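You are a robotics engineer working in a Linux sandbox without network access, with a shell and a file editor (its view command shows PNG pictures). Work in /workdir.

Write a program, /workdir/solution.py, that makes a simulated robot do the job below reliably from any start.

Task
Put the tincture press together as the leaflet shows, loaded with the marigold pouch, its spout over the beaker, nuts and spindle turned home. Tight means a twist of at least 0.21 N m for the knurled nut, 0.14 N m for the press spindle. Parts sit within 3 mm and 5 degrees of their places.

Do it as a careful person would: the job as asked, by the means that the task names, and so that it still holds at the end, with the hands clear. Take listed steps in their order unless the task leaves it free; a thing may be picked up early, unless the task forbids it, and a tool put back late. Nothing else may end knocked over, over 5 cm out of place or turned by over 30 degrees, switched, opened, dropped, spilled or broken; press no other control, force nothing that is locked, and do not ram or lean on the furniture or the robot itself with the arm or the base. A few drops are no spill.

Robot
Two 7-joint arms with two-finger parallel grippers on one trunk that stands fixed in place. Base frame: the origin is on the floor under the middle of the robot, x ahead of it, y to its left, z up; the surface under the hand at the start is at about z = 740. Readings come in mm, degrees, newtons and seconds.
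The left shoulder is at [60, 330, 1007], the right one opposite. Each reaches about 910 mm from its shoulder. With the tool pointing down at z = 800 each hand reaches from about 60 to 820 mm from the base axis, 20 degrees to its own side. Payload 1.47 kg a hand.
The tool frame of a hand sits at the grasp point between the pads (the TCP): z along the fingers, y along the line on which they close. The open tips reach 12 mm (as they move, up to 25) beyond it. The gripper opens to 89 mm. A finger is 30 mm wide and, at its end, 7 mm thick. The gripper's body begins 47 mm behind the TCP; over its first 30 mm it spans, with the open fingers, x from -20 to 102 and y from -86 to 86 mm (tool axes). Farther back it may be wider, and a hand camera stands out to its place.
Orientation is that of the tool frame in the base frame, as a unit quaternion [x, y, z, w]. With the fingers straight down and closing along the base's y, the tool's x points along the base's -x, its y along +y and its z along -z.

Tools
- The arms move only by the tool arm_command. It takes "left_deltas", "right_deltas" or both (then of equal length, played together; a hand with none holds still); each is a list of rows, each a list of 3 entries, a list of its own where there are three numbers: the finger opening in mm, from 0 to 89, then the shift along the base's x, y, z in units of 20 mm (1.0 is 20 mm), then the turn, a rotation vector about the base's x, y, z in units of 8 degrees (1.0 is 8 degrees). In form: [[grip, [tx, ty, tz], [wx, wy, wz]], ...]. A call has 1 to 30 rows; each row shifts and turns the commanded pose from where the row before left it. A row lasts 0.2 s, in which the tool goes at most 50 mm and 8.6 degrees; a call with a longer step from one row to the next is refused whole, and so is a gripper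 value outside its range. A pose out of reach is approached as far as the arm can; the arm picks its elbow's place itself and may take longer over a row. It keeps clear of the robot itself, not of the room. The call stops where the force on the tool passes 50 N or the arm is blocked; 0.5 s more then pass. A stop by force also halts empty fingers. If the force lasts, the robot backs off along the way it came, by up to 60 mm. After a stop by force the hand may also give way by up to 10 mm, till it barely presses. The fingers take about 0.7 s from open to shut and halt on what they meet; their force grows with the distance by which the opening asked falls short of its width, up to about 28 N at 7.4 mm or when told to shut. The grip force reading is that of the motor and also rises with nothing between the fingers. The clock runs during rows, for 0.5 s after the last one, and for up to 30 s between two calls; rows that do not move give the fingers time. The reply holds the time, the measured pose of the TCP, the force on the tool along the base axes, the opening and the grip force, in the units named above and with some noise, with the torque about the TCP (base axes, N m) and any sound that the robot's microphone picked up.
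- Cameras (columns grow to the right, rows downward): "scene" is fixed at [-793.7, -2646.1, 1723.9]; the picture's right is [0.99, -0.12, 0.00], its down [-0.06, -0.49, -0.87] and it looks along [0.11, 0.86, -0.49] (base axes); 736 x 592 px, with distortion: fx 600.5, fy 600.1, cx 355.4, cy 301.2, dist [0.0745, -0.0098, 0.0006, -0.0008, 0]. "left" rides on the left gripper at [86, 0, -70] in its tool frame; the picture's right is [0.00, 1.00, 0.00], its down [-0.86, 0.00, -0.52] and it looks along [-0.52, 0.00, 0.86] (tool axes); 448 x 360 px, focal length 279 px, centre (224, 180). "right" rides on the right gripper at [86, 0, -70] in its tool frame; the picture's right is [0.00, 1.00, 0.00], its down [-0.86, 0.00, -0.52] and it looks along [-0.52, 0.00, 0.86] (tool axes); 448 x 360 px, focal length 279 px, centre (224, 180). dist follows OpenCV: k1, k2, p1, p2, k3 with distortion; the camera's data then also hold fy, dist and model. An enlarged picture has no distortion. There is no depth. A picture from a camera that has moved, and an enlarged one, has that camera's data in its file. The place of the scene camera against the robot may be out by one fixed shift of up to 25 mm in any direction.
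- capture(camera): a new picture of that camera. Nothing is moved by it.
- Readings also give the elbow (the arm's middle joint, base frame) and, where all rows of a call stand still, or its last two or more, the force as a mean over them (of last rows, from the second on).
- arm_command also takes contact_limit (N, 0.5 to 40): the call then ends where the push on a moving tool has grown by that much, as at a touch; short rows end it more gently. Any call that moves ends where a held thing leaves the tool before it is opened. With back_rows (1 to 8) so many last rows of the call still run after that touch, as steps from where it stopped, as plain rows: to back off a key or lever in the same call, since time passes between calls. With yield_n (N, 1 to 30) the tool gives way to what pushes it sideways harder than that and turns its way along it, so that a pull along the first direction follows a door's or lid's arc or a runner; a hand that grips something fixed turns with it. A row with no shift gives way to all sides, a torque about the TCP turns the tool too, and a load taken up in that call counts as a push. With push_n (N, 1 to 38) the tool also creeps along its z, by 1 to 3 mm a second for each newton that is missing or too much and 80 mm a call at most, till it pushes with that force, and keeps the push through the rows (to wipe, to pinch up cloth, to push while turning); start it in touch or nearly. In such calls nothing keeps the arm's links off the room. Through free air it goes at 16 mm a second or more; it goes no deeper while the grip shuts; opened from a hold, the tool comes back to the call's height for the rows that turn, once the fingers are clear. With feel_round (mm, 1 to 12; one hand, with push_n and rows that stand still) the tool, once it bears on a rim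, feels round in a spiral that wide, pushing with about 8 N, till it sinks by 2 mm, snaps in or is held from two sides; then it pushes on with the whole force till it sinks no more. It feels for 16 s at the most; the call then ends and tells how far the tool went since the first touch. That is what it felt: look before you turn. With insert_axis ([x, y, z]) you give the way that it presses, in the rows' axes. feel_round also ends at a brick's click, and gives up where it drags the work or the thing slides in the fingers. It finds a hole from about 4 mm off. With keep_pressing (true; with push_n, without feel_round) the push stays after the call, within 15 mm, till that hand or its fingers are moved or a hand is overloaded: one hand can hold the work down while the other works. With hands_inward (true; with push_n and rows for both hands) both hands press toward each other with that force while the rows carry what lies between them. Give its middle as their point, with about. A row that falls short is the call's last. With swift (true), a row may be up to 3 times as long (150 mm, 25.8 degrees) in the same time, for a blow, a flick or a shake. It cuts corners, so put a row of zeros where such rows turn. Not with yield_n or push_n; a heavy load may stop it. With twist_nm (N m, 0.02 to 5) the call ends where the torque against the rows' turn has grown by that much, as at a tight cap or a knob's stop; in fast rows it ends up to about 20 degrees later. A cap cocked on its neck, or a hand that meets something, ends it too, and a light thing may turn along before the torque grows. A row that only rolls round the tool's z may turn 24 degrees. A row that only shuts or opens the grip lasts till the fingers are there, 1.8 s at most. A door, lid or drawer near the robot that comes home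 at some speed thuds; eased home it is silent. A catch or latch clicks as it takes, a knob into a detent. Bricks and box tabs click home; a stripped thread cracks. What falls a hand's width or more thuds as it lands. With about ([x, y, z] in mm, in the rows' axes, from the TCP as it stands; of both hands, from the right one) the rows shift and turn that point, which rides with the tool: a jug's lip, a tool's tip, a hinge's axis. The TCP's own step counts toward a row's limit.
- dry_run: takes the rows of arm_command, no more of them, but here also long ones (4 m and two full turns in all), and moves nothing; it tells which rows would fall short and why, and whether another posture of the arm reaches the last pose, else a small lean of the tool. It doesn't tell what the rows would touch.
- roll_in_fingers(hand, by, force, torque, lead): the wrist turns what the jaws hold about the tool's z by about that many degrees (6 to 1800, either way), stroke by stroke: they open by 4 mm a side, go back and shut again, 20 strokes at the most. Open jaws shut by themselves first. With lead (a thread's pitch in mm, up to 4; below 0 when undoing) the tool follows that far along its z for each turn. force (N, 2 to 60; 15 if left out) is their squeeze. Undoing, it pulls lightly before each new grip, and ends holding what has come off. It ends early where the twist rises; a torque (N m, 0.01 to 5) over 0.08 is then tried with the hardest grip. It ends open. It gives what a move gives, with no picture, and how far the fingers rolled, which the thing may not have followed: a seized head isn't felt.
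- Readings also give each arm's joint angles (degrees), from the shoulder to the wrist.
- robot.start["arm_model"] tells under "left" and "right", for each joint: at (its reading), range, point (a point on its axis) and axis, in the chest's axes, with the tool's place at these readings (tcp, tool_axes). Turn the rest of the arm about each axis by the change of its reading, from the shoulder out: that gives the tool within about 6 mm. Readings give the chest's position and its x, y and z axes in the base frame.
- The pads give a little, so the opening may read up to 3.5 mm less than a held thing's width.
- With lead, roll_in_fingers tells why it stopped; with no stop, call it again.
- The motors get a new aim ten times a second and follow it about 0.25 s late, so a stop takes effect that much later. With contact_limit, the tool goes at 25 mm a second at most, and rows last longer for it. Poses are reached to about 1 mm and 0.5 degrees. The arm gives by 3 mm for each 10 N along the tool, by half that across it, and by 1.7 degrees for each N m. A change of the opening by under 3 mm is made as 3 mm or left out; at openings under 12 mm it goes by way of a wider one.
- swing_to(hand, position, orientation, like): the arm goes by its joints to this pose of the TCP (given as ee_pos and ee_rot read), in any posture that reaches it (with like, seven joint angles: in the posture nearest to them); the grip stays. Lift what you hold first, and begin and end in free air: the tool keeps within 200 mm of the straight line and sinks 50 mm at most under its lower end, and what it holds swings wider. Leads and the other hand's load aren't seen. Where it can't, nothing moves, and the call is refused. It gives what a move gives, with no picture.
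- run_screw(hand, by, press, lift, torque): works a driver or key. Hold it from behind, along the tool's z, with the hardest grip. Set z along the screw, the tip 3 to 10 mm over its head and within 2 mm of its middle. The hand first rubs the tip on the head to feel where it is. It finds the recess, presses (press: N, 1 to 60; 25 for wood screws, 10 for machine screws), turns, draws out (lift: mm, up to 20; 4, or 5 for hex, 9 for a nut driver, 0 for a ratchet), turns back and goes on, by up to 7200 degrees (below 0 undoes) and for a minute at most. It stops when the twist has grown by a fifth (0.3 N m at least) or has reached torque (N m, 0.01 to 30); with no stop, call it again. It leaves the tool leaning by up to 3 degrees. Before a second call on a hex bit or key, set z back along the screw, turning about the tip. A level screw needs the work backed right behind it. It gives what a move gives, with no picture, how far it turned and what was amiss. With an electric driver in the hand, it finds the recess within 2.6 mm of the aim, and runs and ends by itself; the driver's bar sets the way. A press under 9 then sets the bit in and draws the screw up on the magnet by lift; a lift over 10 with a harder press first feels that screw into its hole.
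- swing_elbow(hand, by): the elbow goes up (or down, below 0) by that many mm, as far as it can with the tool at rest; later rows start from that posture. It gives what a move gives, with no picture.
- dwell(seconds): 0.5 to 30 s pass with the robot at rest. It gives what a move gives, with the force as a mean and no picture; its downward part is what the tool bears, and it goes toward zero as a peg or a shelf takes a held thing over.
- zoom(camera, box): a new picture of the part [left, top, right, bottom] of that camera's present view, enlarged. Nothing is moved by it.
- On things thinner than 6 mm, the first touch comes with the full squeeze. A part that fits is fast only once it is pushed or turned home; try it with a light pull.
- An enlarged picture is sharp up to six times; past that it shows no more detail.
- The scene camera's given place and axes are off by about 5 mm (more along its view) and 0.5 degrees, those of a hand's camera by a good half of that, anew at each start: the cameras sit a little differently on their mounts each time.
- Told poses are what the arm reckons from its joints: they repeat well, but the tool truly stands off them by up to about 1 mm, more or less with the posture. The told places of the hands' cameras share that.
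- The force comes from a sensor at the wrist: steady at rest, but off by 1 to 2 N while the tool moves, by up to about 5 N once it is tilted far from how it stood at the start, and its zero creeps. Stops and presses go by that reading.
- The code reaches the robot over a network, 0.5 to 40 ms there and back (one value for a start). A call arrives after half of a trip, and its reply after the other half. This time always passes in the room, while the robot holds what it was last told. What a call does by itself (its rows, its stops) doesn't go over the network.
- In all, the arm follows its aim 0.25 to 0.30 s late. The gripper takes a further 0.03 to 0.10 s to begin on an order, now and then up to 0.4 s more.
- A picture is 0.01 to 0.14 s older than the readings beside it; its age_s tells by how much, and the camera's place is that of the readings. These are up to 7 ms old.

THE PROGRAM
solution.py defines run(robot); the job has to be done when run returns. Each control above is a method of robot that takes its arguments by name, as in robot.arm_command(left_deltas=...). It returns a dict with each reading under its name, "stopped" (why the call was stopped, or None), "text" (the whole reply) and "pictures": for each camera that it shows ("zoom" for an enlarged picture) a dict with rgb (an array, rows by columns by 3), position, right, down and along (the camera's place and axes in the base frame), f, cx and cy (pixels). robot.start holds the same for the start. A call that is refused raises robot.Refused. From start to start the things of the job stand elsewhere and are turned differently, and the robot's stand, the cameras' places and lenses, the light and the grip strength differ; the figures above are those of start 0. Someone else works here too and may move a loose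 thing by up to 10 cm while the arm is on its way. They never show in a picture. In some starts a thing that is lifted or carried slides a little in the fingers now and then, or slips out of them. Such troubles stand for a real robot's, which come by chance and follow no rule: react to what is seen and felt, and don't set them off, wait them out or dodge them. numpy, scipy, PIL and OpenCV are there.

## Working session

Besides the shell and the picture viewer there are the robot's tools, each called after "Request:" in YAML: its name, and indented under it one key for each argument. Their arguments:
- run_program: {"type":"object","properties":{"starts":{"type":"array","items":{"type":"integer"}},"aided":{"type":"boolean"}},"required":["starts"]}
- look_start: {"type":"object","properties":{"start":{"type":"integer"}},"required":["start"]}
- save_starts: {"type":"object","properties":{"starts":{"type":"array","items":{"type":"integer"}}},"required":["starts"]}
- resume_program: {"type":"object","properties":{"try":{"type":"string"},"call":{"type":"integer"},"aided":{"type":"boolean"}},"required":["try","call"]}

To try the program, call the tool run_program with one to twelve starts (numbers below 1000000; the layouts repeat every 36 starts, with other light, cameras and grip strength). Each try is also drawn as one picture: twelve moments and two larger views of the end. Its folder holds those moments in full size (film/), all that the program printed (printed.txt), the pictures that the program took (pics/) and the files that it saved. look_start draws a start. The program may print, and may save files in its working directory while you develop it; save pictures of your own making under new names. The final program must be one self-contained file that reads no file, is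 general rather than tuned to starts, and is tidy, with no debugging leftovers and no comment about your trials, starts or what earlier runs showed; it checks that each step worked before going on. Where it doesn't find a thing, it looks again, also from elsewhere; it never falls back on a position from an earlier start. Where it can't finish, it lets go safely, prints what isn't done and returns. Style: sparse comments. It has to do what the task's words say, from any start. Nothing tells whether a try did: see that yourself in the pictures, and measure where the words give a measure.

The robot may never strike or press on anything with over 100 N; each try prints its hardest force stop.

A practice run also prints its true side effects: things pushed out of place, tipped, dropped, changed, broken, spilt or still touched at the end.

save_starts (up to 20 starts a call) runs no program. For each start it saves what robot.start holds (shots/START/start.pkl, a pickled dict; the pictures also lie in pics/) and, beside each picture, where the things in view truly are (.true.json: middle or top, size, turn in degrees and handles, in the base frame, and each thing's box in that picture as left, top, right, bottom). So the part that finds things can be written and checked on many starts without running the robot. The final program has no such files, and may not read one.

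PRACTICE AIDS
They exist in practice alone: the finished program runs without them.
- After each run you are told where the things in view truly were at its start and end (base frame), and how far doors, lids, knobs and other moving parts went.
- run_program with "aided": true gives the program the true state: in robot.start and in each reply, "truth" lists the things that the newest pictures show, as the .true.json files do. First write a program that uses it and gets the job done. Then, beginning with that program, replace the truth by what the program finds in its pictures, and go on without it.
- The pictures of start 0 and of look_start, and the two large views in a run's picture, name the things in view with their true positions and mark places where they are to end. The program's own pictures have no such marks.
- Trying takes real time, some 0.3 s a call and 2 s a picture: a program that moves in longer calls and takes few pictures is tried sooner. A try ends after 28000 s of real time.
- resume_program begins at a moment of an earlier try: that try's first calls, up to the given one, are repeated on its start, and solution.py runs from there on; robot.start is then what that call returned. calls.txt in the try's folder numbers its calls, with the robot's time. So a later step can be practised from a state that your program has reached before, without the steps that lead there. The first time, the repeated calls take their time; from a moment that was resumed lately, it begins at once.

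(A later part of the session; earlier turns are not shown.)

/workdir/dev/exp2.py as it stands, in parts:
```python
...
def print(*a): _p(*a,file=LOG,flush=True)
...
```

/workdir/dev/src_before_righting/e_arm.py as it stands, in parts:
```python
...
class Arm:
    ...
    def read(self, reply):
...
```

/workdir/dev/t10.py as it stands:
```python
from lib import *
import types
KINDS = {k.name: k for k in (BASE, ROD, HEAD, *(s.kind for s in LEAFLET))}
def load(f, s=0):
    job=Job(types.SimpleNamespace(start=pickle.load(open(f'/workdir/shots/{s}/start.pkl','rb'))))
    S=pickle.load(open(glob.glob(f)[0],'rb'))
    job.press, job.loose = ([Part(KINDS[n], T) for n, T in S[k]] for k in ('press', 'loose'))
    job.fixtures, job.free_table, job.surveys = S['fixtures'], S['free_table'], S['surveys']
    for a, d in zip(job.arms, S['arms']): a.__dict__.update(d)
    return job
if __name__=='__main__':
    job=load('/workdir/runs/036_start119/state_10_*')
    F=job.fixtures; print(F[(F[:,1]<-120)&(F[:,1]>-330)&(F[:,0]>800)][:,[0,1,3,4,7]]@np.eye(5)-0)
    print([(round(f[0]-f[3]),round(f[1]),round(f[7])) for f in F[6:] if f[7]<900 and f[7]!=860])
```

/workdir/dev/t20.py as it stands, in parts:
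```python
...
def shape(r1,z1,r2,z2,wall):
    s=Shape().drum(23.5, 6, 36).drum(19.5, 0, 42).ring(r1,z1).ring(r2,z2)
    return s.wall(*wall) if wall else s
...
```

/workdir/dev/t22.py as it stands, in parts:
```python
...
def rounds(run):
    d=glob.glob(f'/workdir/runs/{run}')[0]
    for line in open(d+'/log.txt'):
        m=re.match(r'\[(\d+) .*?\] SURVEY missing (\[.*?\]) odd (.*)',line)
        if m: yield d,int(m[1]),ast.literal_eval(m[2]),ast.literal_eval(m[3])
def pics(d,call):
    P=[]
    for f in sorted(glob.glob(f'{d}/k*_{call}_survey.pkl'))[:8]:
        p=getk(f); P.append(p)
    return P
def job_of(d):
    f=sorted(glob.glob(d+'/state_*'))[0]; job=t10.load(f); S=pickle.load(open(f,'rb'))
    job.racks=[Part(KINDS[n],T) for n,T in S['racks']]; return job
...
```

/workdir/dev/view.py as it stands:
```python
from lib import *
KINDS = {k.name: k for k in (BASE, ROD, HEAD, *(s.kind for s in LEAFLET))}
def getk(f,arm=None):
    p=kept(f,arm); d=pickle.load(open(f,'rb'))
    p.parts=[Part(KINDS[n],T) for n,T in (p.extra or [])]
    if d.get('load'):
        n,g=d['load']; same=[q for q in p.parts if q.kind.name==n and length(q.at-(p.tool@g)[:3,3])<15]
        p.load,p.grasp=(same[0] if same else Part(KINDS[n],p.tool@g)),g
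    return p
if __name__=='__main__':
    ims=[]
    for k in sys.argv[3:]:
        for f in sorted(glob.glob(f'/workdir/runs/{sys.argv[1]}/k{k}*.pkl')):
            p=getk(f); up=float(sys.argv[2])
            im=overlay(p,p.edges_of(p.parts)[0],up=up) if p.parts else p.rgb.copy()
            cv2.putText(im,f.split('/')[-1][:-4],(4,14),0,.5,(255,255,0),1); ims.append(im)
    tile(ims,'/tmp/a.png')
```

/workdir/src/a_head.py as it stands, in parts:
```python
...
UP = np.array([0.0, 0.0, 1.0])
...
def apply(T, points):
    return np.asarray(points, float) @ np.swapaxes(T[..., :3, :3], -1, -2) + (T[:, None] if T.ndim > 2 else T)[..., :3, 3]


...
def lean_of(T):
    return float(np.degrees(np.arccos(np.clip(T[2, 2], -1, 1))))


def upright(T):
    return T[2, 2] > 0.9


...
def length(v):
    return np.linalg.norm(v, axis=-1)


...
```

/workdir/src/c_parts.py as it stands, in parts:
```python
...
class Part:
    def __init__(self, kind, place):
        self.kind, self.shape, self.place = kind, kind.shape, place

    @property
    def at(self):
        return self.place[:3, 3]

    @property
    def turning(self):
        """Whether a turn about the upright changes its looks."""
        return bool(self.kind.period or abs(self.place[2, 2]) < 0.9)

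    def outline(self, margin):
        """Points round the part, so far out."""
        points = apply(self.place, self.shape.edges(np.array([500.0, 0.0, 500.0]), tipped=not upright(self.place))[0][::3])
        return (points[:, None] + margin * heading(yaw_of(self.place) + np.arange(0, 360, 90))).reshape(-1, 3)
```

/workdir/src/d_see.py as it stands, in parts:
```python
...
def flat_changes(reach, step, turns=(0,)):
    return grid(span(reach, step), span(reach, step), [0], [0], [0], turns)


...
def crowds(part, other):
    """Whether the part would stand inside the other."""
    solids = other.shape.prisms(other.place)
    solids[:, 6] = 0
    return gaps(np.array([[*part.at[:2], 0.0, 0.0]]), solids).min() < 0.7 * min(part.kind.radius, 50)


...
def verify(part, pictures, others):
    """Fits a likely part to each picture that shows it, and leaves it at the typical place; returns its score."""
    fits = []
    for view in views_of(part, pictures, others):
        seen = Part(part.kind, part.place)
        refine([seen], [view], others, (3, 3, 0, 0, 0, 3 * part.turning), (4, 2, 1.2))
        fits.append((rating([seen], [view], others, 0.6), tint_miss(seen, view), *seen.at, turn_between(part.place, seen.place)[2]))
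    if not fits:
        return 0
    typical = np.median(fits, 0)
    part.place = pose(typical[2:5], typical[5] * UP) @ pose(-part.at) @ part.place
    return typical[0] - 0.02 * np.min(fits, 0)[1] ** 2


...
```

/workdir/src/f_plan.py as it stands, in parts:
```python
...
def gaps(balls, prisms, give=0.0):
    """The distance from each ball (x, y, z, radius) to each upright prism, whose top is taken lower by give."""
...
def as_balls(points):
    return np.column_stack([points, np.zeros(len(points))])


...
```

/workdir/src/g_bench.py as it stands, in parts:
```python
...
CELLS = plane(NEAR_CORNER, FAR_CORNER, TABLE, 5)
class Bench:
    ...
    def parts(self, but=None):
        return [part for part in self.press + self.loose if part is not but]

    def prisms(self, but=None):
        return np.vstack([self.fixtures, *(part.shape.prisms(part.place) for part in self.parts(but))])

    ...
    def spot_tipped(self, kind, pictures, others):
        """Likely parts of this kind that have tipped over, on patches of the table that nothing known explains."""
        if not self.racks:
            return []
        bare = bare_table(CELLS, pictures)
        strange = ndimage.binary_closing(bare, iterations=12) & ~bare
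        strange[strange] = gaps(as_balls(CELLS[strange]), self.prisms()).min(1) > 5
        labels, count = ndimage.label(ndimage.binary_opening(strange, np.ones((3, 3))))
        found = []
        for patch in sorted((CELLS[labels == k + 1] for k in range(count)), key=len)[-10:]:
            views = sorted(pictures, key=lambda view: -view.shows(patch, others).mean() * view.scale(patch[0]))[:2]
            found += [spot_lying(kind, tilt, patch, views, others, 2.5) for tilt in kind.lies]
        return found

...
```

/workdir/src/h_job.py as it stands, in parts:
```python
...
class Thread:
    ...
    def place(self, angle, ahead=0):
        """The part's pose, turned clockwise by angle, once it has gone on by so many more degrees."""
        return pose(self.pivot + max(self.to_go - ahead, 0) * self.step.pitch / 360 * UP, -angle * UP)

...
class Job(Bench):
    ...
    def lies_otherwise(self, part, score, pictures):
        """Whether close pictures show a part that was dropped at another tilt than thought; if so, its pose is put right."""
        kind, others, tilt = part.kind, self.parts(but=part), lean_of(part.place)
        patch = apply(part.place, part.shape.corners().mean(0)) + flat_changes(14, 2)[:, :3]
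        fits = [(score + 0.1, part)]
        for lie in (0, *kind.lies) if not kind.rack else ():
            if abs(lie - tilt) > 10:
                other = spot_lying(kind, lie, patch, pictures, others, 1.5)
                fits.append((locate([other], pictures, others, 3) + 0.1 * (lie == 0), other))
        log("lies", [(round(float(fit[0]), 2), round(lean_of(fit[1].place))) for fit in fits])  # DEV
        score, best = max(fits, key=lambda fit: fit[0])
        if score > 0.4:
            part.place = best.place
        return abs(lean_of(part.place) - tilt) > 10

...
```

View /tmp/a.png

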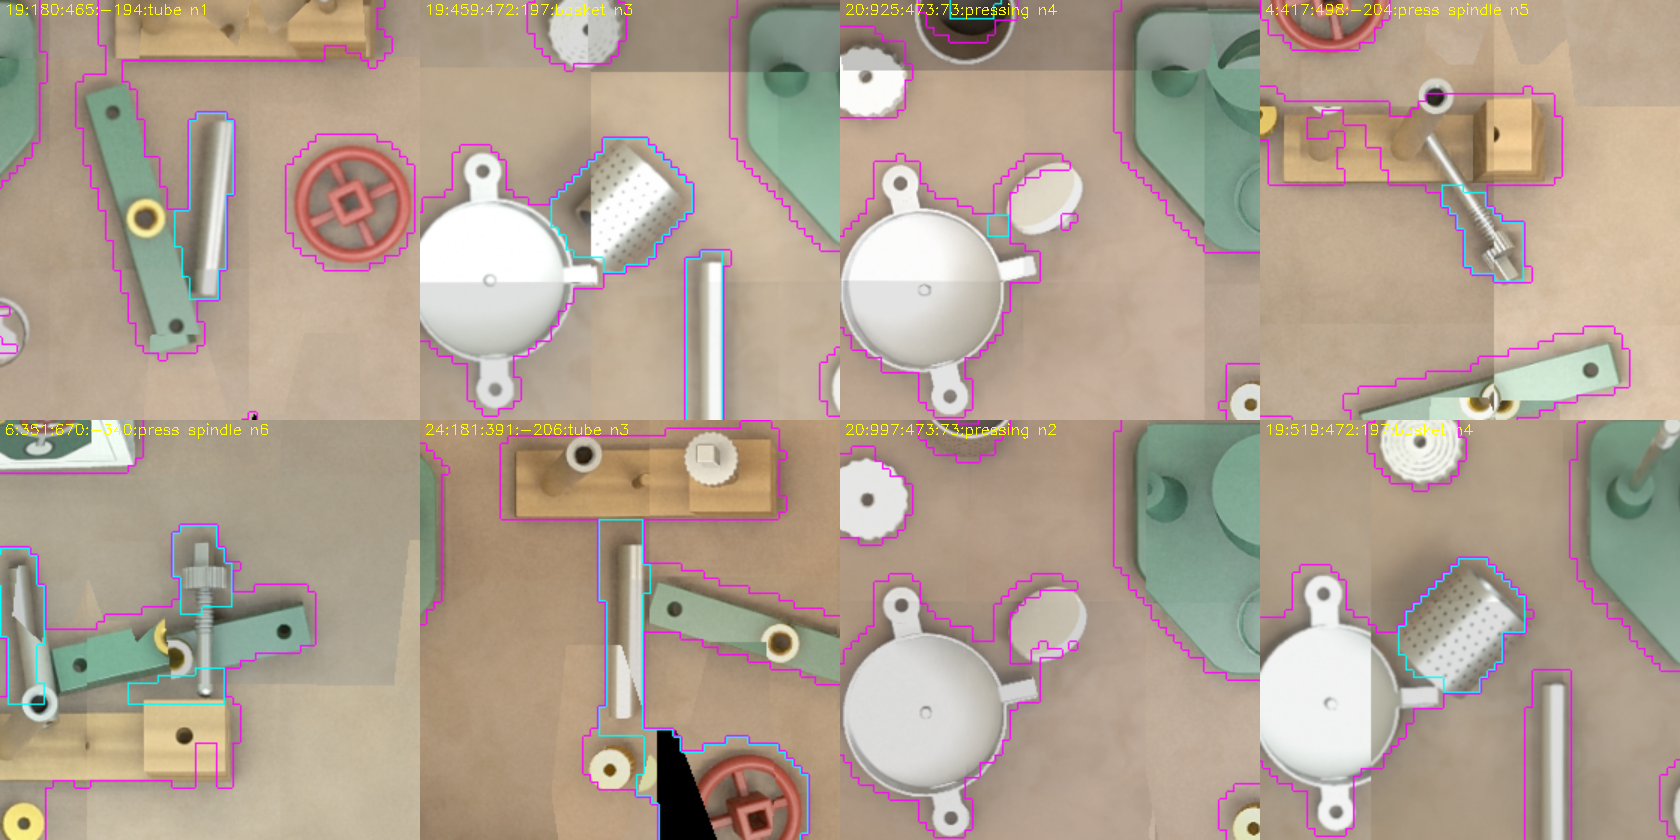

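```bash
cd /workdir/runs; for d in 042_start*; do echo "== $d"; grep -E "=== TIP|RIGHTING|TROUBLE|STATE" $d/log.txt | cut -c1-190; done | head -150
```

```text
== 042_start0
[103 74s rt84] === TIP spacer tube 0
[180 136s rt166] STATE ['ERR [-0.1  0.2  0. ] yaw -90.0 tilt 0/0.0 true [ 588. -255.  748.]', 'LYING err [-3.5  1.4  1. ] tilt 90/90.0 yaw -15.0/-109 centre [538.0, -386.0, 748.0]']
[180 136s rt169] RIGHTING 115.27 right [-108.76   -0.      0.  ] [90. -0.  0.] 90.0 [380. -36. 749.]
[322 254s rt297] STATE ['ERR [-0.6  0.1  0. ] yaw -90.0 tilt 0/0.0 true [ 588. -255.  748.]', 'LYING err [-0.8  0.   1. ] tilt 90/90.0 yaw 180.0/-90 centre [381.0, 20.0, 748.0]']
[322 254s rt299] RIGHTING 111.89 right [-89.73  -0.     0.  ] [90. -0.  0.] 90.0 [380. -36. 749.]
[403 323s rt379] STATE ['ERR [-0.4  0.2  0. ] yaw -90.0 tilt 0/0.0 true [ 588. -255.  748.]', 'LYING err [-0. -0.  1.] tilt 90/90.0 yaw 0.0/90 centre [380.0, 20.0, 748.0]']
[403 323s rt379] RIGHTING 48.19 right [-90.14  50.    -0.  ] [-90. -40.   0.] 0.0 [ 587.46 -309.39  748.  ]
[487 407s rt459] STATE ['LYING err [-0.2  0.3  0. ] tilt 180/0.0 yaw 67.0/0 centre [588.0, -310.0, 804.0]', 'ERR [-0.4  0.8  0. ] yaw -90.0 tilt 0/0.0 true [ 588. -255.  748.]']
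[487 407s rt459] === TIP drain plate 120
[489 420s rt465] TROUBLE0 Trouble('the left arm has no free way') [([678.0, -17.0, 746.0], 0)]
[549 446s rt510] === TIP press spindle 0
[627 508s rt582] STATE ['LYING err [ 1.6  0.2 -0.3] tilt 84/84.3 yaw 175.0/107 centre [544.0, -301.0, 751.0]']
[627 508s rt585] RIGHTING inf left [107.42 -30.     0.  ] [ 0.  54.3  0. ] 0.0 [ 587.61 -379.49  744.  ]
[627 508s rt585] === TIP pressing plate 115
[824 647s rt718] STATE []
== 042_start17
[103 73s rt90] === TIP spacer tube 0
[180 134s rt174] STATE ['ERR [-0.2  0.8  0. ] yaw -90.0 tilt 0/0.0 true [ 638. -155.  748.]', 'LYING err [-0.3  4.2  1. ] tilt 90/90.0 yaw 87.0/-5 centre [505.0, -349.0, 748.0]']
[180 134s rt176] RIGHTING 88.51 right [-5.03 -0.    0.  ] [ 0. -0.  0.] 90.0 [404. 140. 749.]
[260 204s rt248] STATE ['ERR [0.7 1.2 0. ] yaw -90.0 tilt 0/0.0 true [ 638. -155.  748.]', 'LYING err [0.7 4.8 1. ] tilt 90/90.0 yaw 90.0/-0 centre [460.0, 140.0, 748.0]']
[260 204s rt249] RIGHTING 25.44 left [ -0.25 -20.     0.  ] [10. 70.  0.] 0.0 [ 637.85 -208.71  748.  ]
[269 225s rt262] TROUBLE Lost('the spacer tube is not where it was') [([638.0, -155.0, 804.0], 0), ([471.0, 198.0, 748.0], 90)]
[454 338s rt386] STATE ['ERR [0.2 1.1 0. ] yaw -90.0 tilt 0/0.0 true [ 638. -155.  748.]', 'LYING err [0.1 2.8 1. ] tilt 90/90.0 yaw -68.0/18 centre [471.0, 198.0, 748.0]']
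[454 338s rt387] RIGHTING 35.47 left [ 18.41 -20.     0.  ] [10. 70.  0.] 0.0 [ 637.85 -208.71  748.  ]
[532 396s rt461] STATE ['ERR [-0.1  1.1  0. ] yaw -90.0 tilt 0/0.0 true [ 638. -155.  748.]', 'LYING err [-0.2  0.4  0. ] tilt 180/0.0 yaw -102.0/0 centre [638.0, -209.0, 804.0]']
[532 396s rt461] === TIP pressing plate 140
[544 425s rt480] TROUBLE0 Trouble('the right arm has no free way') [([423.0, 51.0, 796.0], 0)]
[614 467s rt529] === TIP press spindle 0
[752 568s rt637] STATE ['LYING err [ 0.2  1.3 -0.3] tilt 84/84.3 yaw 174.0/84 centre [690.0, -232.0, 751.0]']
[752 568s rt639] RIGHTING 114.98 right [-95.61 -10.     0.  ] [-90. -10.  -0.] 84.3 [ 700.   -437.21  744.99]
[761 583s rt649] TROUBLE Lost('the press spindle is not where it was') [([690.0, -232.0, 751.0], 84)]
[886 659s rt724] STATE ['LYING err [ 0.7  1.1 -0.3] tilt 84/84.3 yaw 174.0/84 centre [690.0, -232.0, 751.0]']
[886 659s rt725] RIGHTING 114.27 right [83.98 10.    0.  ] [90. 10.  0.] 84.3 [ 660.   -477.21  744.99]
[966 717s rt785] STATE ['LYING err [ 1.3  0.1 -0.3] tilt 84/84.3 yaw -179.0/83 centre [671.0, -420.0, 751.0]']
[966 717s rt785] RIGHTING 23.42 right [-96.66  30.    -0.  ] [-130.   -54.3    0. ] 0.0 [ 638.07 -278.84  744.  ]
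[1048 798s rt857] STATE ['ERR [0.2 0.8 0. ] yaw -163.0 tilt 0/0.0 true [ 637. -280.  744.]']
[1048 798s rt857] === TIP beaker 90
[1246 939s rt981] STATE []
== 042_start19
[102 70s rt80] === TIP spacer tube 0
[180 138s rt150] STATE ['ERR [-1.2  0.2  0. ] yaw -90.0 tilt 0/0.0 true [ 588. -155.  748.]', 'LYING err [-0.8 -0.6  1. ] tilt 90/90.0 yaw -96.0/-12 centre [465.0, -194.0, 748.0]']
[180 138s rt156] RIGHTING 88.58 right [-11.64  -0.     0.  ] [ 0. -0.  0.] 90.0 [324. 140. 749.]
[382 281s rt309] STATE ['ERR [-1.4  0.1  0. ] yaw -90.0 tilt 0/0.0 true [ 588. -155.  748.]']
[382 281s rt309] === TIP press basket 90
[519 384s rt426] STATE ['LYING err [ 1.3 -1.7  0. ] tilt 90/90.0 yaw -134.0/-44 centre [472.0, 197.0, 769.0]']
[519 384s rt427] RIGHTING 27.04 left [-43.54  -0.     0.  ] [70. 60. -0.] 30.0 [660.  460.  754.5]
[596 444s rt490] STATE ['ERR [-0.1 -1.1  0. ] yaw -54.0 tilt 0/0.0 true [660. 459. 740.]']
[615 482s rt518] === TIP press spindle 0
[753 578s rt616] STATE ['LYING err [-1.4  0.4 -0.3] tilt 84/84.3 yaw -7.0/-102 centre [524.0, -286.0, 751.0]']
[753 578s rt616] RIGHTING 107.69 right [-101.78  -10.      0.  ] [  0. -10.   0.] 84.3 [ 442.79 -420.    744.99]
[833 641s rt686] STATE ['LYING err [-0.2 -0.8 -0.3] tilt 84/84.3 yaw 95.0/-0 centre [500.0, -420.0, 751.0]']
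[833 641s rt686] RIGHTING 17.31 right [ -0.26 -20.     0.  ] [-50.   64.3   0. ] 0.0 [ 587.19 -279.93  744.  ]
[847 671s rt703] TROUBLE Lost('the press spindle slipped from the fingers') [([487.0, -417.0, 751.0], 84)]
[971 749s rt800] STATE ['LYING err [-2.   0.8 -0.3] tilt 84/84.3 yaw 95.0/-0 centre [487.0, -417.0, 751.0]']
[971 749s rt800] RIGHTING 17.33 right [ -0.33 -20.     0.  ] [-50.   64.3   0. ] 0.0 [ 587.19 -279.93  744.  ]
[985 768s rt814] TROUBLE Lost('the press spindle slipped from the fingers') [([504.0, -362.0, 751.0], 84)]
[1170 879s rt939] STATE ['LYING err [-1.3  0.8 -0.3] tilt 84/84.3 yaw -158.0/-0 centre [505.0, -351.0, 751.0]']
[1170 879s rt939] RIGHTING 19.64 right [ -0.43 -20.     0.  ] [-50.   64.3  -0. ] 0.0 [ 587.19 -279.93  744.  ]
[1371 1010s rt1056] STATE ['ERR [-0.7 -0.8  0. ] yaw 133.0 tilt 0/0.0 true [ 588. -280.  744.]']
[1371 1010s rt1056] === TIP marigold pouch 130
[1572 1154s rt1177] STATE ['LYING err [0.1 0.  0. ] tilt 180/0.0 yaw 79.0/0 centre [530.0, 305.0, 761.0]']
== 042_start20
[102 69s rt84] === TIP spacer tube 0
[240 171s rt207] STATE ['ERR [ 0.1 -0.1  0. ] yaw -90.0 tilt 0/0.0 true [ 588. -255.  748.]', 'LYING err [-0.3 -1.2  1. ] tilt 90/90.0 yaw 155.0/-114 centre [511.0, -352.0, 748.0]']
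[240 171s rt207] RIGHTING 42.2 right [66.34 50.    0.  ] [-90. -40.   0.] 0.0 [ 587.97 -309.91  748.  ]
[322 239s rt297] STATE ['ERR [0.3 0.1 0. ] yaw -90.0 tilt 0/0.0 true [ 588. -255.  748.]', 'ERR [-0.2 -0.1  0. ] yaw -22.0 tilt 0/0.0 true [ 589. -310.  748.]']
[322 239s rt297] === TIP drain plate 120
[398 305s rt375] STATE ['LYING err [ 33.5 -44.6 -63. ] tilt 120/0.0 yaw -27.0/0 centre [525.0, 238.0, 809.0]']
[405 327s rt387] STATE ['LYING err [ 46.7 -38.7 -43. ] tilt 120/90.0 yaw -27.0/114 centre [525.0, 238.0, 809.0]']
[405 327s rt388] RIGHTING 37.17 left [114.05  -0.     0.  ] [-60.  60.  -0.] 30.0 [700.   220.   762.66]
[409 334s rt393] TROUBLE Lost('the drain plate is not where it was') [([525.0, 238.0, 809.0], 120)]
[469 362s rt435] STATE ['']
[475 380s rt446] STATE ['']
[475 380s rt448] RIGHTING 37.12 left [-65.82  40.     0.  ] [ 10. -20.   0.] 30.0 [380.   380.   760.58]
[479 387s rt452] TROUBLE Lost('the drain plate is not where it was') []
[540 418s rt494] STATE ['']
[546 436s rt505] TROUBLE Lost('the drain plate is not where it was') []
[606 463s rt544] === TIP press spindle 0
[683 523s rt605] STATE ['LYING err [ 0.8  0.6 -0.3] tilt 84/84.3 yaw 67.0/-41 centre [558.0, -446.0, 751.0]']
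[683 523s rt605] RIGHTING 16.63 right [-40.94 -20.     0.  ] [50.  64.3 -0. ] 0.0 [ 587.92 -379.97  744.  ]
[690 544s rt616] STATE ['LYING err [10.  -6.5 -0.3] tilt 84/84.3 yaw 67.0/-41 centre [558.0, -446.0, 751.0]']
[690 544s rt616] RIGHTING 16.59 right [-40.96 -20.     0.  ] [50.  64.3 -0. ] 0.0 [ 587.92 -379.97  744.  ]
[697 551s rt623] TROUBLE Lost('the press spindle is not where it was') [([558.0, -446.0, 751.0], 84)]
[760 584s rt664] STATE ['LYING err [ 1.5  1.1 -0.3] tilt 84/84.3 yaw 67.0/-41 centre [558.0, -446.0, 751.0]']
[760 584s rt664] RIGHTING 16.64 right [-40.87 -20.     0.  ] [50.  64.3  0. ] 0.0 [ 587.92 -379.97  744.  ]
[846 666s rt744] STATE ['LYING err [30.1 65.7 50.5] tilt 84/0.0 yaw 67.0/0 centre [558.0, -446.0, 751.0]']
[846 666s rt744] === TIP pressing plate 115
[925 740s rt814] STATE ['LYING err [137.8  52.1  -4. ] tilt 131/180.0 yaw 13.0/0 centre [473.0, 73.0, 756.0]']
[925 740s rt814] RIGHTING 92.8 right [-10.  60.   0.] [110. -45.   0.] 75.0 [340.    60.   773.94]
[934 765s rt828] TROUBLE Lost('the fingers missed the pressing plate') [([473.0, 73.0, 756.0], 131)]
[1119 875s rt931] STATE ['LYING err [140.9  56.   -4. ] tilt 131/180.0 yaw 13.0/0 centre [473.0, 73.0, 756.0]']
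[1119 875s rt932] RIGHTING 100.89 right [-30.  60.   0.] [ 60. -45.   0.] 75.0 [ 340.   -180.    773.94]
[1128 893s rt942] TROUBLE Lost('the fingers missed the pressing plate') [([473.0, 73.0, 756.0], 131)]
[1252 968s rt1011] STATE ['LYING err [137.5  53.4  -4. ] tilt 131/180.0 yaw 13.0/0 centre [473.0, 73.0, 756.0]']
[1252 968s rt1014] RIGHTING 132.24 right [10. 40.  0.] [ 80. -65.  -0.] 75.0 [ 380.   -140.    818.78]
[1256 978s rt1019] STATE ['LYING err [147.5  55.1  -4. ] tilt 131/180.0 yaw 13.0/0 centre [473.0, 73.0, 756.0]']
[1256 978s rt1019] RIGHTING 90.68 right [-0. 60.  0.] [ 60. -45.   0.] 75.0 [ 340.   -140.    773.94]
[1258 984s rt1023] TROUBLE Trouble('the right arm has no free way') [([473.0, 73.0, 756.0], 131)]
[1319 1014s rt1059] STATE ['LYING err [139.4  56.   -4. ] tilt 131/180.0 yaw 13.0/0 centre [473.0, 73.0, 756.0]']
[1319 1014s rt1060] RIGHTING 91.77 right [-10.  60.   0.] [ 60. -45.   0.] 75.0 [ 340.   -180.    773.94]
[1330 1043s rt1075] TROUBLE Lost('the fingers missed the pressing plate') [([473.0, 73.0, 756.0], 131)]
== 042_start24
[103 75s rt89] === TIP spacer tube 0
[303 220s rt263] STATE ['ERR [-0.3  0.7  0. ] yaw -90.0 tilt 0/0.0 true [ 488. -155.  748.]', 'LYING err [18.8  0.9  1. ] tilt 90/90.0 yaw -90.0/180 centre [391.0, -206.0, 748.0]']
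[303 220s rt263] RIGHTING 46.13 left [-0.2 40.   0. ] [-170.  -50.   -0.] 0.0 [ 487.51 -209.58  748.  ]
[309 233s rt272] STATE ['ERR [-0.3  0.7  0. ] yaw -90.0 tilt 0/0.0 true [ 488. -155.  748.]', 'LYING err [9.3 3.  1. ] tilt 90/90.0 yaw -90.0/177 centre [391.0, -206.0, 748.0]']
[309 233s rt272] RIGHTING 35.9 left [176.68 -30.     0.  ] [ 0. 60.  0.] 0.0 [ 487.51 -209.58  748.  ]
[316 246s rt282] STATE ['ERR [-0.3  0.7  0. ] yaw -90.0 tilt 0/0.0 true [ 488. -155.  748.]', 'LYING err [-0.5  1.   1. ] tilt 90/90.0 yaw -90.0/180 centre [391.0, -206.0, 748.0]']
[316 246s rt282] RIGHTING 26.2 left [179.65 -10.     0.  ] [10. 80. -0.] 0.0 [ 487.51 -209.58  748.  ]
[455 353s rt409] STATE ['ERR [-0.3  0.5  0. ] yaw -90.0 tilt 0/0.0 true [ 488. -155.  748.]', 'ERR [-0.2  0.8  0. ] yaw 122.0 tilt 0/0.0 true [ 488. -211.  748.]']
[455 353s rt409] === TIP handwheel 120
[455 353s rt409] TROUBLE0 Trouble('cannot tip') [([271.0, -283.0, 750.0], 0)]
[640 467s rt538] === TIP press spindle 0
[842 612s rt688] STATE ['LYING err [ 1.  -0.9 -5.3] tilt 93/84.3 yaw -162.0/-71 centre [423.0, -114.0, 756.0]']
[842 612s rt689] RIGHTING 113.18 right [-70.7  20.    0. ] [-90.  20.   0.] 84.3 [ 620.   -242.79  744.99]
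[1041 752s rt831] STATE ['LYING err [-1.   0.8 -0.3] tilt 84/84.3 yaw -174.0/-90 centre [621.0, -295.0, 751.0]']
[1041 752s rt831] RIGHTING 16.79 right [90.21 20.    0.  ] [-40.  -64.3   0. ] 0.0 [ 487.17 -279.64  744.  ]
[1241 893s rt962] STATE ['ERR [-0.7  0.   0. ] yaw 95.0 tilt 0/0.0 true [ 488. -280.  744.]']
[1241 893s rt962] === TIP knurled nut 90
[1256 918s rt982] TROUBLE0 Trouble('the left arm was stopped on its way') [([574.0, 17.0, 748.0], 0), ([417.0, -121.0, 816.0], 89)]
== 042_start27
[103 76s rt86] === TIP spacer tube 0
[180 137s rt164] STATE ['ERR [-0.1  1.6  0. ] yaw -90.0 tilt 0/0.0 true [ 638. -260.  748.]', 'ERR [-0.1  1.8  0. ] yaw -113.0 tilt 0/0.0 true [ 625. -212.  748.]']
[180 137s rt164] === TIP handwheel 120
[180 137s rt164] TROUBLE0 Trouble('cannot tip') [([738.0, -355.0, 750.0], 0)]
[244 183s rt209] === TIP press spindle 0
[319 238s rt273] STATE ['LYING err [ 1.3 -0.4 -0.3] tilt 84/84.3 yaw -48.0/41 centre [718.0, -316.0, 751.0]']
[319 238s rt274] RIGHTING 155.26 right [41.01 30.    0.  ] [135.  30.   0.] 84.3 [460.42  59.58 744.99]
[520 390s rt431] STATE ['LYING err [-0.3 -0.1 -0.3] tilt 84/84.3 yaw 49.0/132 centre [419.0, 100.0, 751.0]']
[520 390s rt431] RIGHTING 29.3 right [-47.87  40.     0.  ] [-130.   -44.3   -0. ] 0.0 [ 637.64 -328.68  744.  ]
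[601 458s rt508] STATE ['ERR [-0.3  1.5  0. ] yaw 5.0 tilt 0/0.0 true [ 638. -330.  744.]']
[601 458s rt508] === TIP knurled nut 90
[678 530s rt590] STATE ['ERR [-0.8  1.2  0. ] yaw 175.0 tilt 0/0.0 true [430.  87. 740.]', 'ERR [-0.9  1.3  0. ] yaw 112.0 tilt 0/0.0 true [ 553. -182.  740.]']
== 042_start4
[103 76s rt85] === TIP spacer tube 0
[180 139s rt175] STATE ['ERR [ 0.1 -1.   0. ] yaw -93.0 tilt 0/0.0 true [ 538. -159.  748.]', 'LYING err [-0.1 -1.5  1. ] tilt 90/90.0 yaw 36.0/-54 centre [605.0, -142.0, 748.0]']
[180 139s rt175] RIGHTING 57.45 right [126.15  40.     0.  ] [160. -50.   0.] 0.0 [ 537.66 -105.22  748.  ]
[262 222s rt268] STATE ['ERR [-0.5 -1.2  0. ] yaw -93.0 tilt 0/0.0 true [ 538. -159.  748.]', 'ERR [ 0.1 -1.   0. ] yaw 1.0 tilt 0/0.0 true [ 538. -104.  748.]']
[262 222s rt268] === TIP knurled nut 125
[272 246s rt288] TROUBLE0 Trouble('the right arm has no free way') [([305.0, 92.0, 794.0], 0), ([558.0, -62.0, 748.0], 0)]
[341 290s rt341] === TIP press spindle 0
[417 351s rt401] STATE ['LYING err [-2.1  0.5 -3.3] tilt 89/84.3 yaw -56.0/-145 centre [498.0, -204.0, 754.0]']
[417 351s rt401] RIGHTING 20.7 left [-144.99  -10.     -0.  ] [10.  74.3  0. ] 0.0 [ 537.46 -230.38  744.  ]
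[511 475s rt507] TROUBLE Trouble('the press spindle did not go down to its seat') [([535.0, -230.0, 848.0], 6)]
[579 521s rt566] STATE ['LYING err [-1.8 -0.2 -2.3] tilt 89/84.3 yaw -55.0/-144 centre [496.0, -205.0, 753.0]']
[579 521s rt566] RIGHTING 20.08 left [-143.86  -10.      0.  ] [10.  74.3  0. ] 0.0 [ 537.46 -230.38  744.  ]
[658 597s rt642] STATE ['ERR [-0.8 -0.4  0. ] yaw 145.0 tilt 0/0.0 true [ 538. -230.  744.]']
[658 597s rt642] === TIP marigold pouch 90
[736 672s rt712] STATE ['LYING err [-0.8 -7.9 -2. ] tilt 90/180.0 yaw 64.0/0 centre [571.0, 224.0, 763.0]']
```

```bash
cd /workdir/dev; cat t21.py; ls ../runs/042_start6/state*
```

```text
from t10 import *
import time,lib
rng=np.random.default_rng(int(sys.argv[2]) if len(sys.argv)>2 else 0)
def hop(job,arm,goal): arm.aim=route(arm,goal,job.prisms())[-1]
files=sorted(glob.glob('/workdir/runs/04[01]*/state_0_*'))
for name in sys.argv[1].split(','):
  k=next(s.kind for s in LEAFLET if name in s.kind.name); idx=[s.kind for s in LEAFLET].index(k)
  for tilt in k.lies:
    for f in rng.choice(files,6,replace=False):
        job=load(f); job.racks=[Part(p.kind,pose(p.at)) for p in job.loose if p.kind.rack]
        for st in LEAFLET[:idx]:
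            p=next(p for p in job.loose if p.kind is st.kind); job.loose.remove(p); p.place=raised(job.seat(st),-st.sink); job.press.append(p)
        part=next(p for p in job.loose if p.kind is k); home=part.at.copy()
        for _ in range(200):
            T=k.lying(tilt,rng.uniform(0,360),home+[*rng.normal(0,70 if k.rack else 30,2),0]); c=apply(T,k.shape.corners()); c[:,2]=TABLE
            if gaps(as_balls(c),job.prisms(but=part)).min()>2: break
        part.place=T; t0=time.process_time(); line=f'{name} {tilt} {f.split("/")[3]} at {part.at[:2].astype(int)} near {gaps(as_balls(c),job.prisms(but=part)).min():.0f} '
        try:
            for _ in range(3):
                cost,c=job.righting(part); arm=c.arm
                if np.isinf(cost): line+='INF'; break
                line+=f'| {arm.hand[0]} cost {cost:.0f} {tool_angles(c.source@c.hold).round()[:2]} -> {tool_angles(c.target@c.hold).round()[:2]} lean {lean_of(c.target):.0f} drop {apply(c.target,k.shape.corners())[:,2].min()-TABLE:.0f} at {c.target[:2,3].astype(int)} '
                for a in job.arms: a.aim=a.rest
                arm.gap=arm.opening=min(89,c.width+PLAY); hop(job,arm,raised(c.source@c.hold,HOVER)); line+='ok '
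                job.loose.remove(part); arm.load,arm.grasp=part,inverse(c.hold); arm.gap=arm.opening=c.width; arm.aim=raised(c.source@c.hold,k.lift)
                hop(job,arm,raised(c.target,k.lift+15)@c.hold); arm.load=None; part.place=c.target; job.loose.append(part)
                if lean_of(c.target)<tilt-10: break
        except Trouble as e: line+=f'!!! {e}'
        print(line,f'{time.process_time()-t0:.0f}s',flush=True)
../runs/042_start6/state_tipped_179.pkl
../runs/042_start6/state_tipped_255.pkl
../runs/042_start6/state_tipped_412.pkl
../runs/042_start6/state_tipped_610.pkl
```

```bash
cd /workdir && python - <<'E'
import re
def sub(f,a,b,n=1):
    s=open(f).read(); assert s.count(a)==n,(f,a,s.count(a)); open(f,'w').write(s.replace(a,b))
sub('src/d_see.py','''    """Whether the part would stand inside the other."""
    solids = other.shape.prisms(other.place)
    solids[:, 6] = 0
    return gaps(np.array([[*part.at[:2], 0.0, 0.0]]), solids).min() < 0.7 * min(part.kind.radius, 50)
''','''    """Whether the part would stand inside the other; one that lies on its side may be propped on it."""
    solids = other.shape.prisms(other.place)
    solids[:, 6] = 0
    if part.on_side:
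        return gaps(as_balls([part.middle + 8 * UP]), solids).min() < 2
    return gaps(np.array([[*part.at[:2], 0.0, 0.0]]), solids).min() < 0.7 * min(part.kind.radius, 50)
''')
sub('src/d_see.py','''    return typical[0] - 0.02 * np.min(fits, 0)[1] ** 2
''','''    # A part on its side shows fewer clear edges than one that stands.
    return typical[0] - 0.02 * np.min(fits, 0)[1] ** 2 + (0.12 if part.on_side else 0 if upright(part.place) else -0.05)
''')
sub('src/c_parts.py','''    @property
    def turning(self):
        """Whether a turn about the upright changes its looks."""
        return bool(self.kind.period or abs(self.place[2, 2]) < 0.9)
''','''    @property
    def middle(self):
        corners = self.shape.corners()
        return apply(self.place, (corners.min(0) + corners.max(0)) / 2)

    @property
    def on_side(self):
        return abs(self.place[2, 2]) < 0.9

    @property
    def turning(self):
        """Whether a turn about the upright changes its looks."""
        return bool(self.kind.period or self.on_side)
''')
sub('src/g_bench.py','''        for patch in sorted((CELLS[labels == k + 1] for k in range(count)), key=len)[-10:]:
''','''        for patch in sorted((CELLS[ndimage.binary_dilation(labels == k + 1, iterations=3)] for k in range(count)), key=len)[-10:]:
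''')
sub('src/h_job.py','''        patch = apply(part.place, part.shape.corners().mean(0)) + flat_changes(14, 2)[:, :3]
''','''        patch = part.middle + flat_changes(14, 2)[:, :3]
''')
E
cat dev/lib.py | head -30; cd dev; time python t24.py "042*" tube,spindle,basket,beaker,pouch 2>&1 | cut -c1-200 | awk '{print}' | grep -c OK;  python t24.py "042_start[4,6]" tube,spindle 2>&1 | cut -c1-200;  python t24.py "042_start19" tube,basket 2>&1 | cut -c1-200
```

```text
import glob,pickle,sys
sys.path.insert(0,'/workdir/dev')
for _f in sorted(glob.glob('/workdir/src/*.py')): exec(compile(open(_f).read(),_f,'exec'))
from rect import tile
def log(*a): pass
def keep(*a): pass
def off(p): return ""
np.set_printoptions(suppress=True,precision=2,linewidth=170)
def loadpic(f,mount=None):
    d=pickle.load(open(f,'rb')); T=np.eye(4); T[:3,:3]=Rotation.from_quat(d['ee_rot']).as_matrix(); T[:3,3]=d['ee_pos']
    return Picture(d,T,d['gap'],mount)
def overlay(pic,pts,col=(0,255,255),up=2,im=None,gamma=0.7):
    if im is None: im=cv2.resize((255*(pic.rgb/255.)**gamma).astype(np.uint8),None,fx=up,fy=up,interpolation=cv2.INTER_CUBIC)
    for u,v in pic.project(pts): cv2.circle(im,(int(((u+.5)*up-.5)*8),int(((v+.5)*up-.5)*8)),8,col,-1,cv2.LINE_AA,3)
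    return im
def loadmosaic(f,mount=None):
    d=pickle.load(open(f,'rb')); T=np.eye(4); T[:3,:3]=Rotation.from_quat(d['ee_rot']).as_matrix(); T[:3,3]=d['ee_pos']
    d['rgb']=np.vstack([np.hstack([cv2.imdecode(t['rgb'],1) for t in r]) for r in d['tiles']])
    return Picture(d,T,d['gap'],mount)
class FakeArm:
    def __init__(s,hand='left'): s.hand=hand; s.mount=np.eye(4); s.table_tint=np.zeros(2); s.tool=np.eye(4); s.gap=89; s.load=s.grasp=None
def kept(f,arm=None):
    d=pickle.load(open(f,'rb'))
    if arm is None: arm=FakeArm(d['hand']); arm.mount=d['mount']; arm.table_tint=d['tint']
    arm.camera=inverse(d['tool'])@d['told']; arm.gap=d['gap']; t=d['told']; arm.tool=d['tool']
    p=Picture(dict(rgb=cv2.imdecode(d['png'],1),f=d['f'],cx=d['centre'][0]+.5,cy=d['centre'][1]+.5,right=t[:3,0],down=t[:3,1],along=t[:3,2],position=t[:3,3]),arm)
    p.gap0=d['gap']; p.extra=d.get('extra'); return p
def vec(T): return np.r_[T[:3,3],Rotation.from_matrix(T[:3,:3]).as_rotvec(degrees=True)]
46
_start4 180 er tube [ 605 -142  748] 90 OK  true: ['0.65 e[-0.1 -1.5  1. ] t90'] false: ['0.19 d508 t0', '0.18 d376 t0'] 3s
_start4 417 spindle [ 498 -204  754] 89 OK  true: ['0.61 e[-2.2  0.2 -3.3] t84'] false: ['0.27 d357 t0', '0.23 d279 t0'] 4s
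_start4 579 spindle [ 496 -205  753] 89 OK  true: ['0.65 e[-1.3 -0.1 -2.3] t84'] false: ['0.25 d755 t84', '0.20 d517 t0'] 4s
_start6 179 er tube [ 656 -221  753] 95 OK  true: ['0.59 e[ 4.1  1.3 -4. ] t90'] false: ['0.45 d93 t90', '0.17 d289 t0'] 3s
_start6 255 er tube [ 656 -221  753] 95 BAD true: ['0.40 e[ 9.3 10.1 -4. ] t90'] false: ['0.53 d76 t90', '0.21 d517 t90'] 4s
_start6 351 spindle [ 670 -340  763] 103 BAD true: [] false: ['0.45 d435 t0', '0.43 d126 t84'] 5s
_start6 412 spindle [ 670 -340  763] 103 BAD true: ['0.38 e[  4.7  -3.3 -12.3] t84'] false: ['0.44 d118 t84', '0.43 d448 t0'] 5s
start19 180 er tube [ 465 -194  748] 90 OK  true: ['0.58 e[-0.8 -0.6  1. ] t90'] false: ['0.22 d466 t0', '0.15 d220 t0'] 2s
start19 260 er tube [380 140 748] 90 OK  true: ['0.47 e[ 4.4 -0.6  1. ] t90'] false: ['0.21 d339 t90', '0.16 d422 t90'] 3s
start19 320 er tube [380 140 748] 90 OK  true: ['0.50 e[ 4.1 -0.8  1. ] t90'] false: ['0.16 d220 t0', '0.15 d352 t0'] 3s
start19 459  basket [472 197 769] 90 OK  true: ['0.61 e[ 1.3 -1.7  0. ] t90'] false: ['0.36 d396 t0', '0.30 d72 t90'] 4s
start19 519  basket [472 197 769] 90 OK  true: ['0.76 e[-1.5 -1.2  0. ] t90'] false: ['0.03 d155 t0', '0.00 d504 t0'] 3s
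start19 596  basket [666 476 781] 30 BAD true: [] false: ['0.79 d22 t0', '0.12 d630 t90'] 2s
real	2m58.600s
user	2m57.400s
sys	0m2.056s
```

```bash
cd /workdir/dev; cat > t27.py <<'E'
from t22 import *
import time
for d in sorted(glob.glob('/workdir/runs/042*'))[:int(sys.argv[1])]:
    call=next(rounds(d.split('/')[-1]))[1]; P=pics(d,call); job=job_of(d); allp=P[0].parts[3:]
    line=[]
    for part in allp:
        job.loose=[p for p in allp if p is not part]; k=part.kind; L=[]
        for spot in (spot_standing,job.spot_tipped):
            for q in spot(k,P,job.parts()):
                sc=verify(q,P,job.parts())
                if not any(crowds(q,o) for o in job.parts()): L.append((sc,upright(q.place) and length(q.at-part.at)<5,lean_of(q.place),length(q.at-part.at)))
        t=max([l[0] for l in L if l[1]],default=0); f=max([l for l in L if not l[1]],default=(0,0,0,0))
        line.append(f'{k.name[-5:]} {t:.2f}/{f[0]:.2f}'+(f' !!t{f[2]:.0f}d{f[3]:.0f}' if t-f[0]<.1 else ''))
    print(d[-7:],' | '.join(line),flush=True)
E
time python t27.py 8
```

```text
_start0 ssbar 0.84/-0.08 | plate 0.80/0.71 !!t180d12 | asket 0.80/0.36 | d nut 0.77/0.60 | d nut 0.77/0.62 | plate 0.77/0.30 | e pan 0.77/0.18 |  tube 0.68/0.17 |  tube 0.67/0.17 | eaker 0.66/0.36 | indle 0.64/0.22 | pouch 0.63/0.27 | wheel 0.58/0.06
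start17 ssbar 0.84/-0.01 | asket 0.84/0.40 | d nut 0.82/0.64 | e pan 0.80/0.18 | plate 0.79/0.63 | d nut 0.78/0.59 |  tube 0.76/0.09 | plate 0.73/0.60 | wheel 0.72/0.07 |  tube 0.64/0.09 | pouch 0.60/0.23 | eaker 0.58/0.29 | indle 0.55/0.05
start19 ssbar 0.83/0.10 | e pan 0.82/0.16 | plate 0.81/0.77 !!t180d12 | asket 0.79/0.19 | d nut 0.77/0.63 | plate 0.71/0.82 !!t131d26 |  tube 0.71/0.24 | wheel 0.70/0.08 | d nut 0.68/0.54 |  tube 0.64/0.24 | indle 0.61/0.18 | eaker 0.60/0.37 | pouch 0.56/0.42
start20 plate 0.81/0.76 !!t180d12 | asket 0.80/0.35 | d nut 0.80/0.64 | d nut 0.80/0.64 | e pan 0.79/0.26 | plate 0.79/0.63 |  tube 0.71/0.18 |  tube 0.69/0.18 | eaker 0.65/0.29 | pouch 0.64/0.32 | indle 0.61/0.28 | ssbar 0.58/-0.08 | wheel 0.56/0.04
start24 asket 0.83/0.37 | plate 0.82/0.78 !!t180d12 | e pan 0.80/0.18 | d nut 0.80/0.60 | plate 0.80/0.74 !!t131d26 | ssbar 0.74/0.02 | pouch 0.66/0.37 | indle 0.65/0.47 |  tube 0.75/0.36 |  tube 0.64/0.36 | eaker 0.62/0.15 | wheel 0.59/0.05 | d nut 0.50/0.56 !!t180d16
start27 ssbar 0.84/-0.12 | plate 0.82/0.75 !!t180d12 | plate 0.80/0.69 | asket 0.80/0.33 | d nut 0.79/0.59 | d nut 0.79/0.62 | e pan 0.74/0.16 | wheel 0.73/0.05 |  tube 0.69/0.06 | pouch 0.67/0.42 |  tube 0.67/0.06 | eaker 0.59/0.32 | indle 0.56/0.25
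_start4 asket 0.82/0.51 | plate 0.80/0.77 !!t180d12 | d nut 0.79/0.61 | e pan 0.76/0.28 |  tube 0.74/0.45 | wheel 0.73/0.05 | ssbar 0.73/0.13 | plate 0.72/0.74 !!t131d26 |  tube 0.70/0.45 | pouch 0.65/0.39 | indle 0.64/0.30 | eaker 0.59/0.37 | d nut 0.51/0.56 !!t180d16
_start6 ssbar 0.83/-0.15 | plate 0.82/0.78 !!t180d12 | asket 0.81/0.39 | d nut 0.76/0.61 | e pan 0.76/0.14 | plate 0.75/0.80 !!t131d26 | wheel 0.73/0.06 |  tube 0.71/0.31 | eaker 0.71/0.34 | d nut 0.67/0.64 !!t180d16 | indle 0.67/0.24 | pouch 0.65/0.25 |  tube 0.63/0.38
real	3m3.472s
user	3m4.674s
sys	0m0.918s
```

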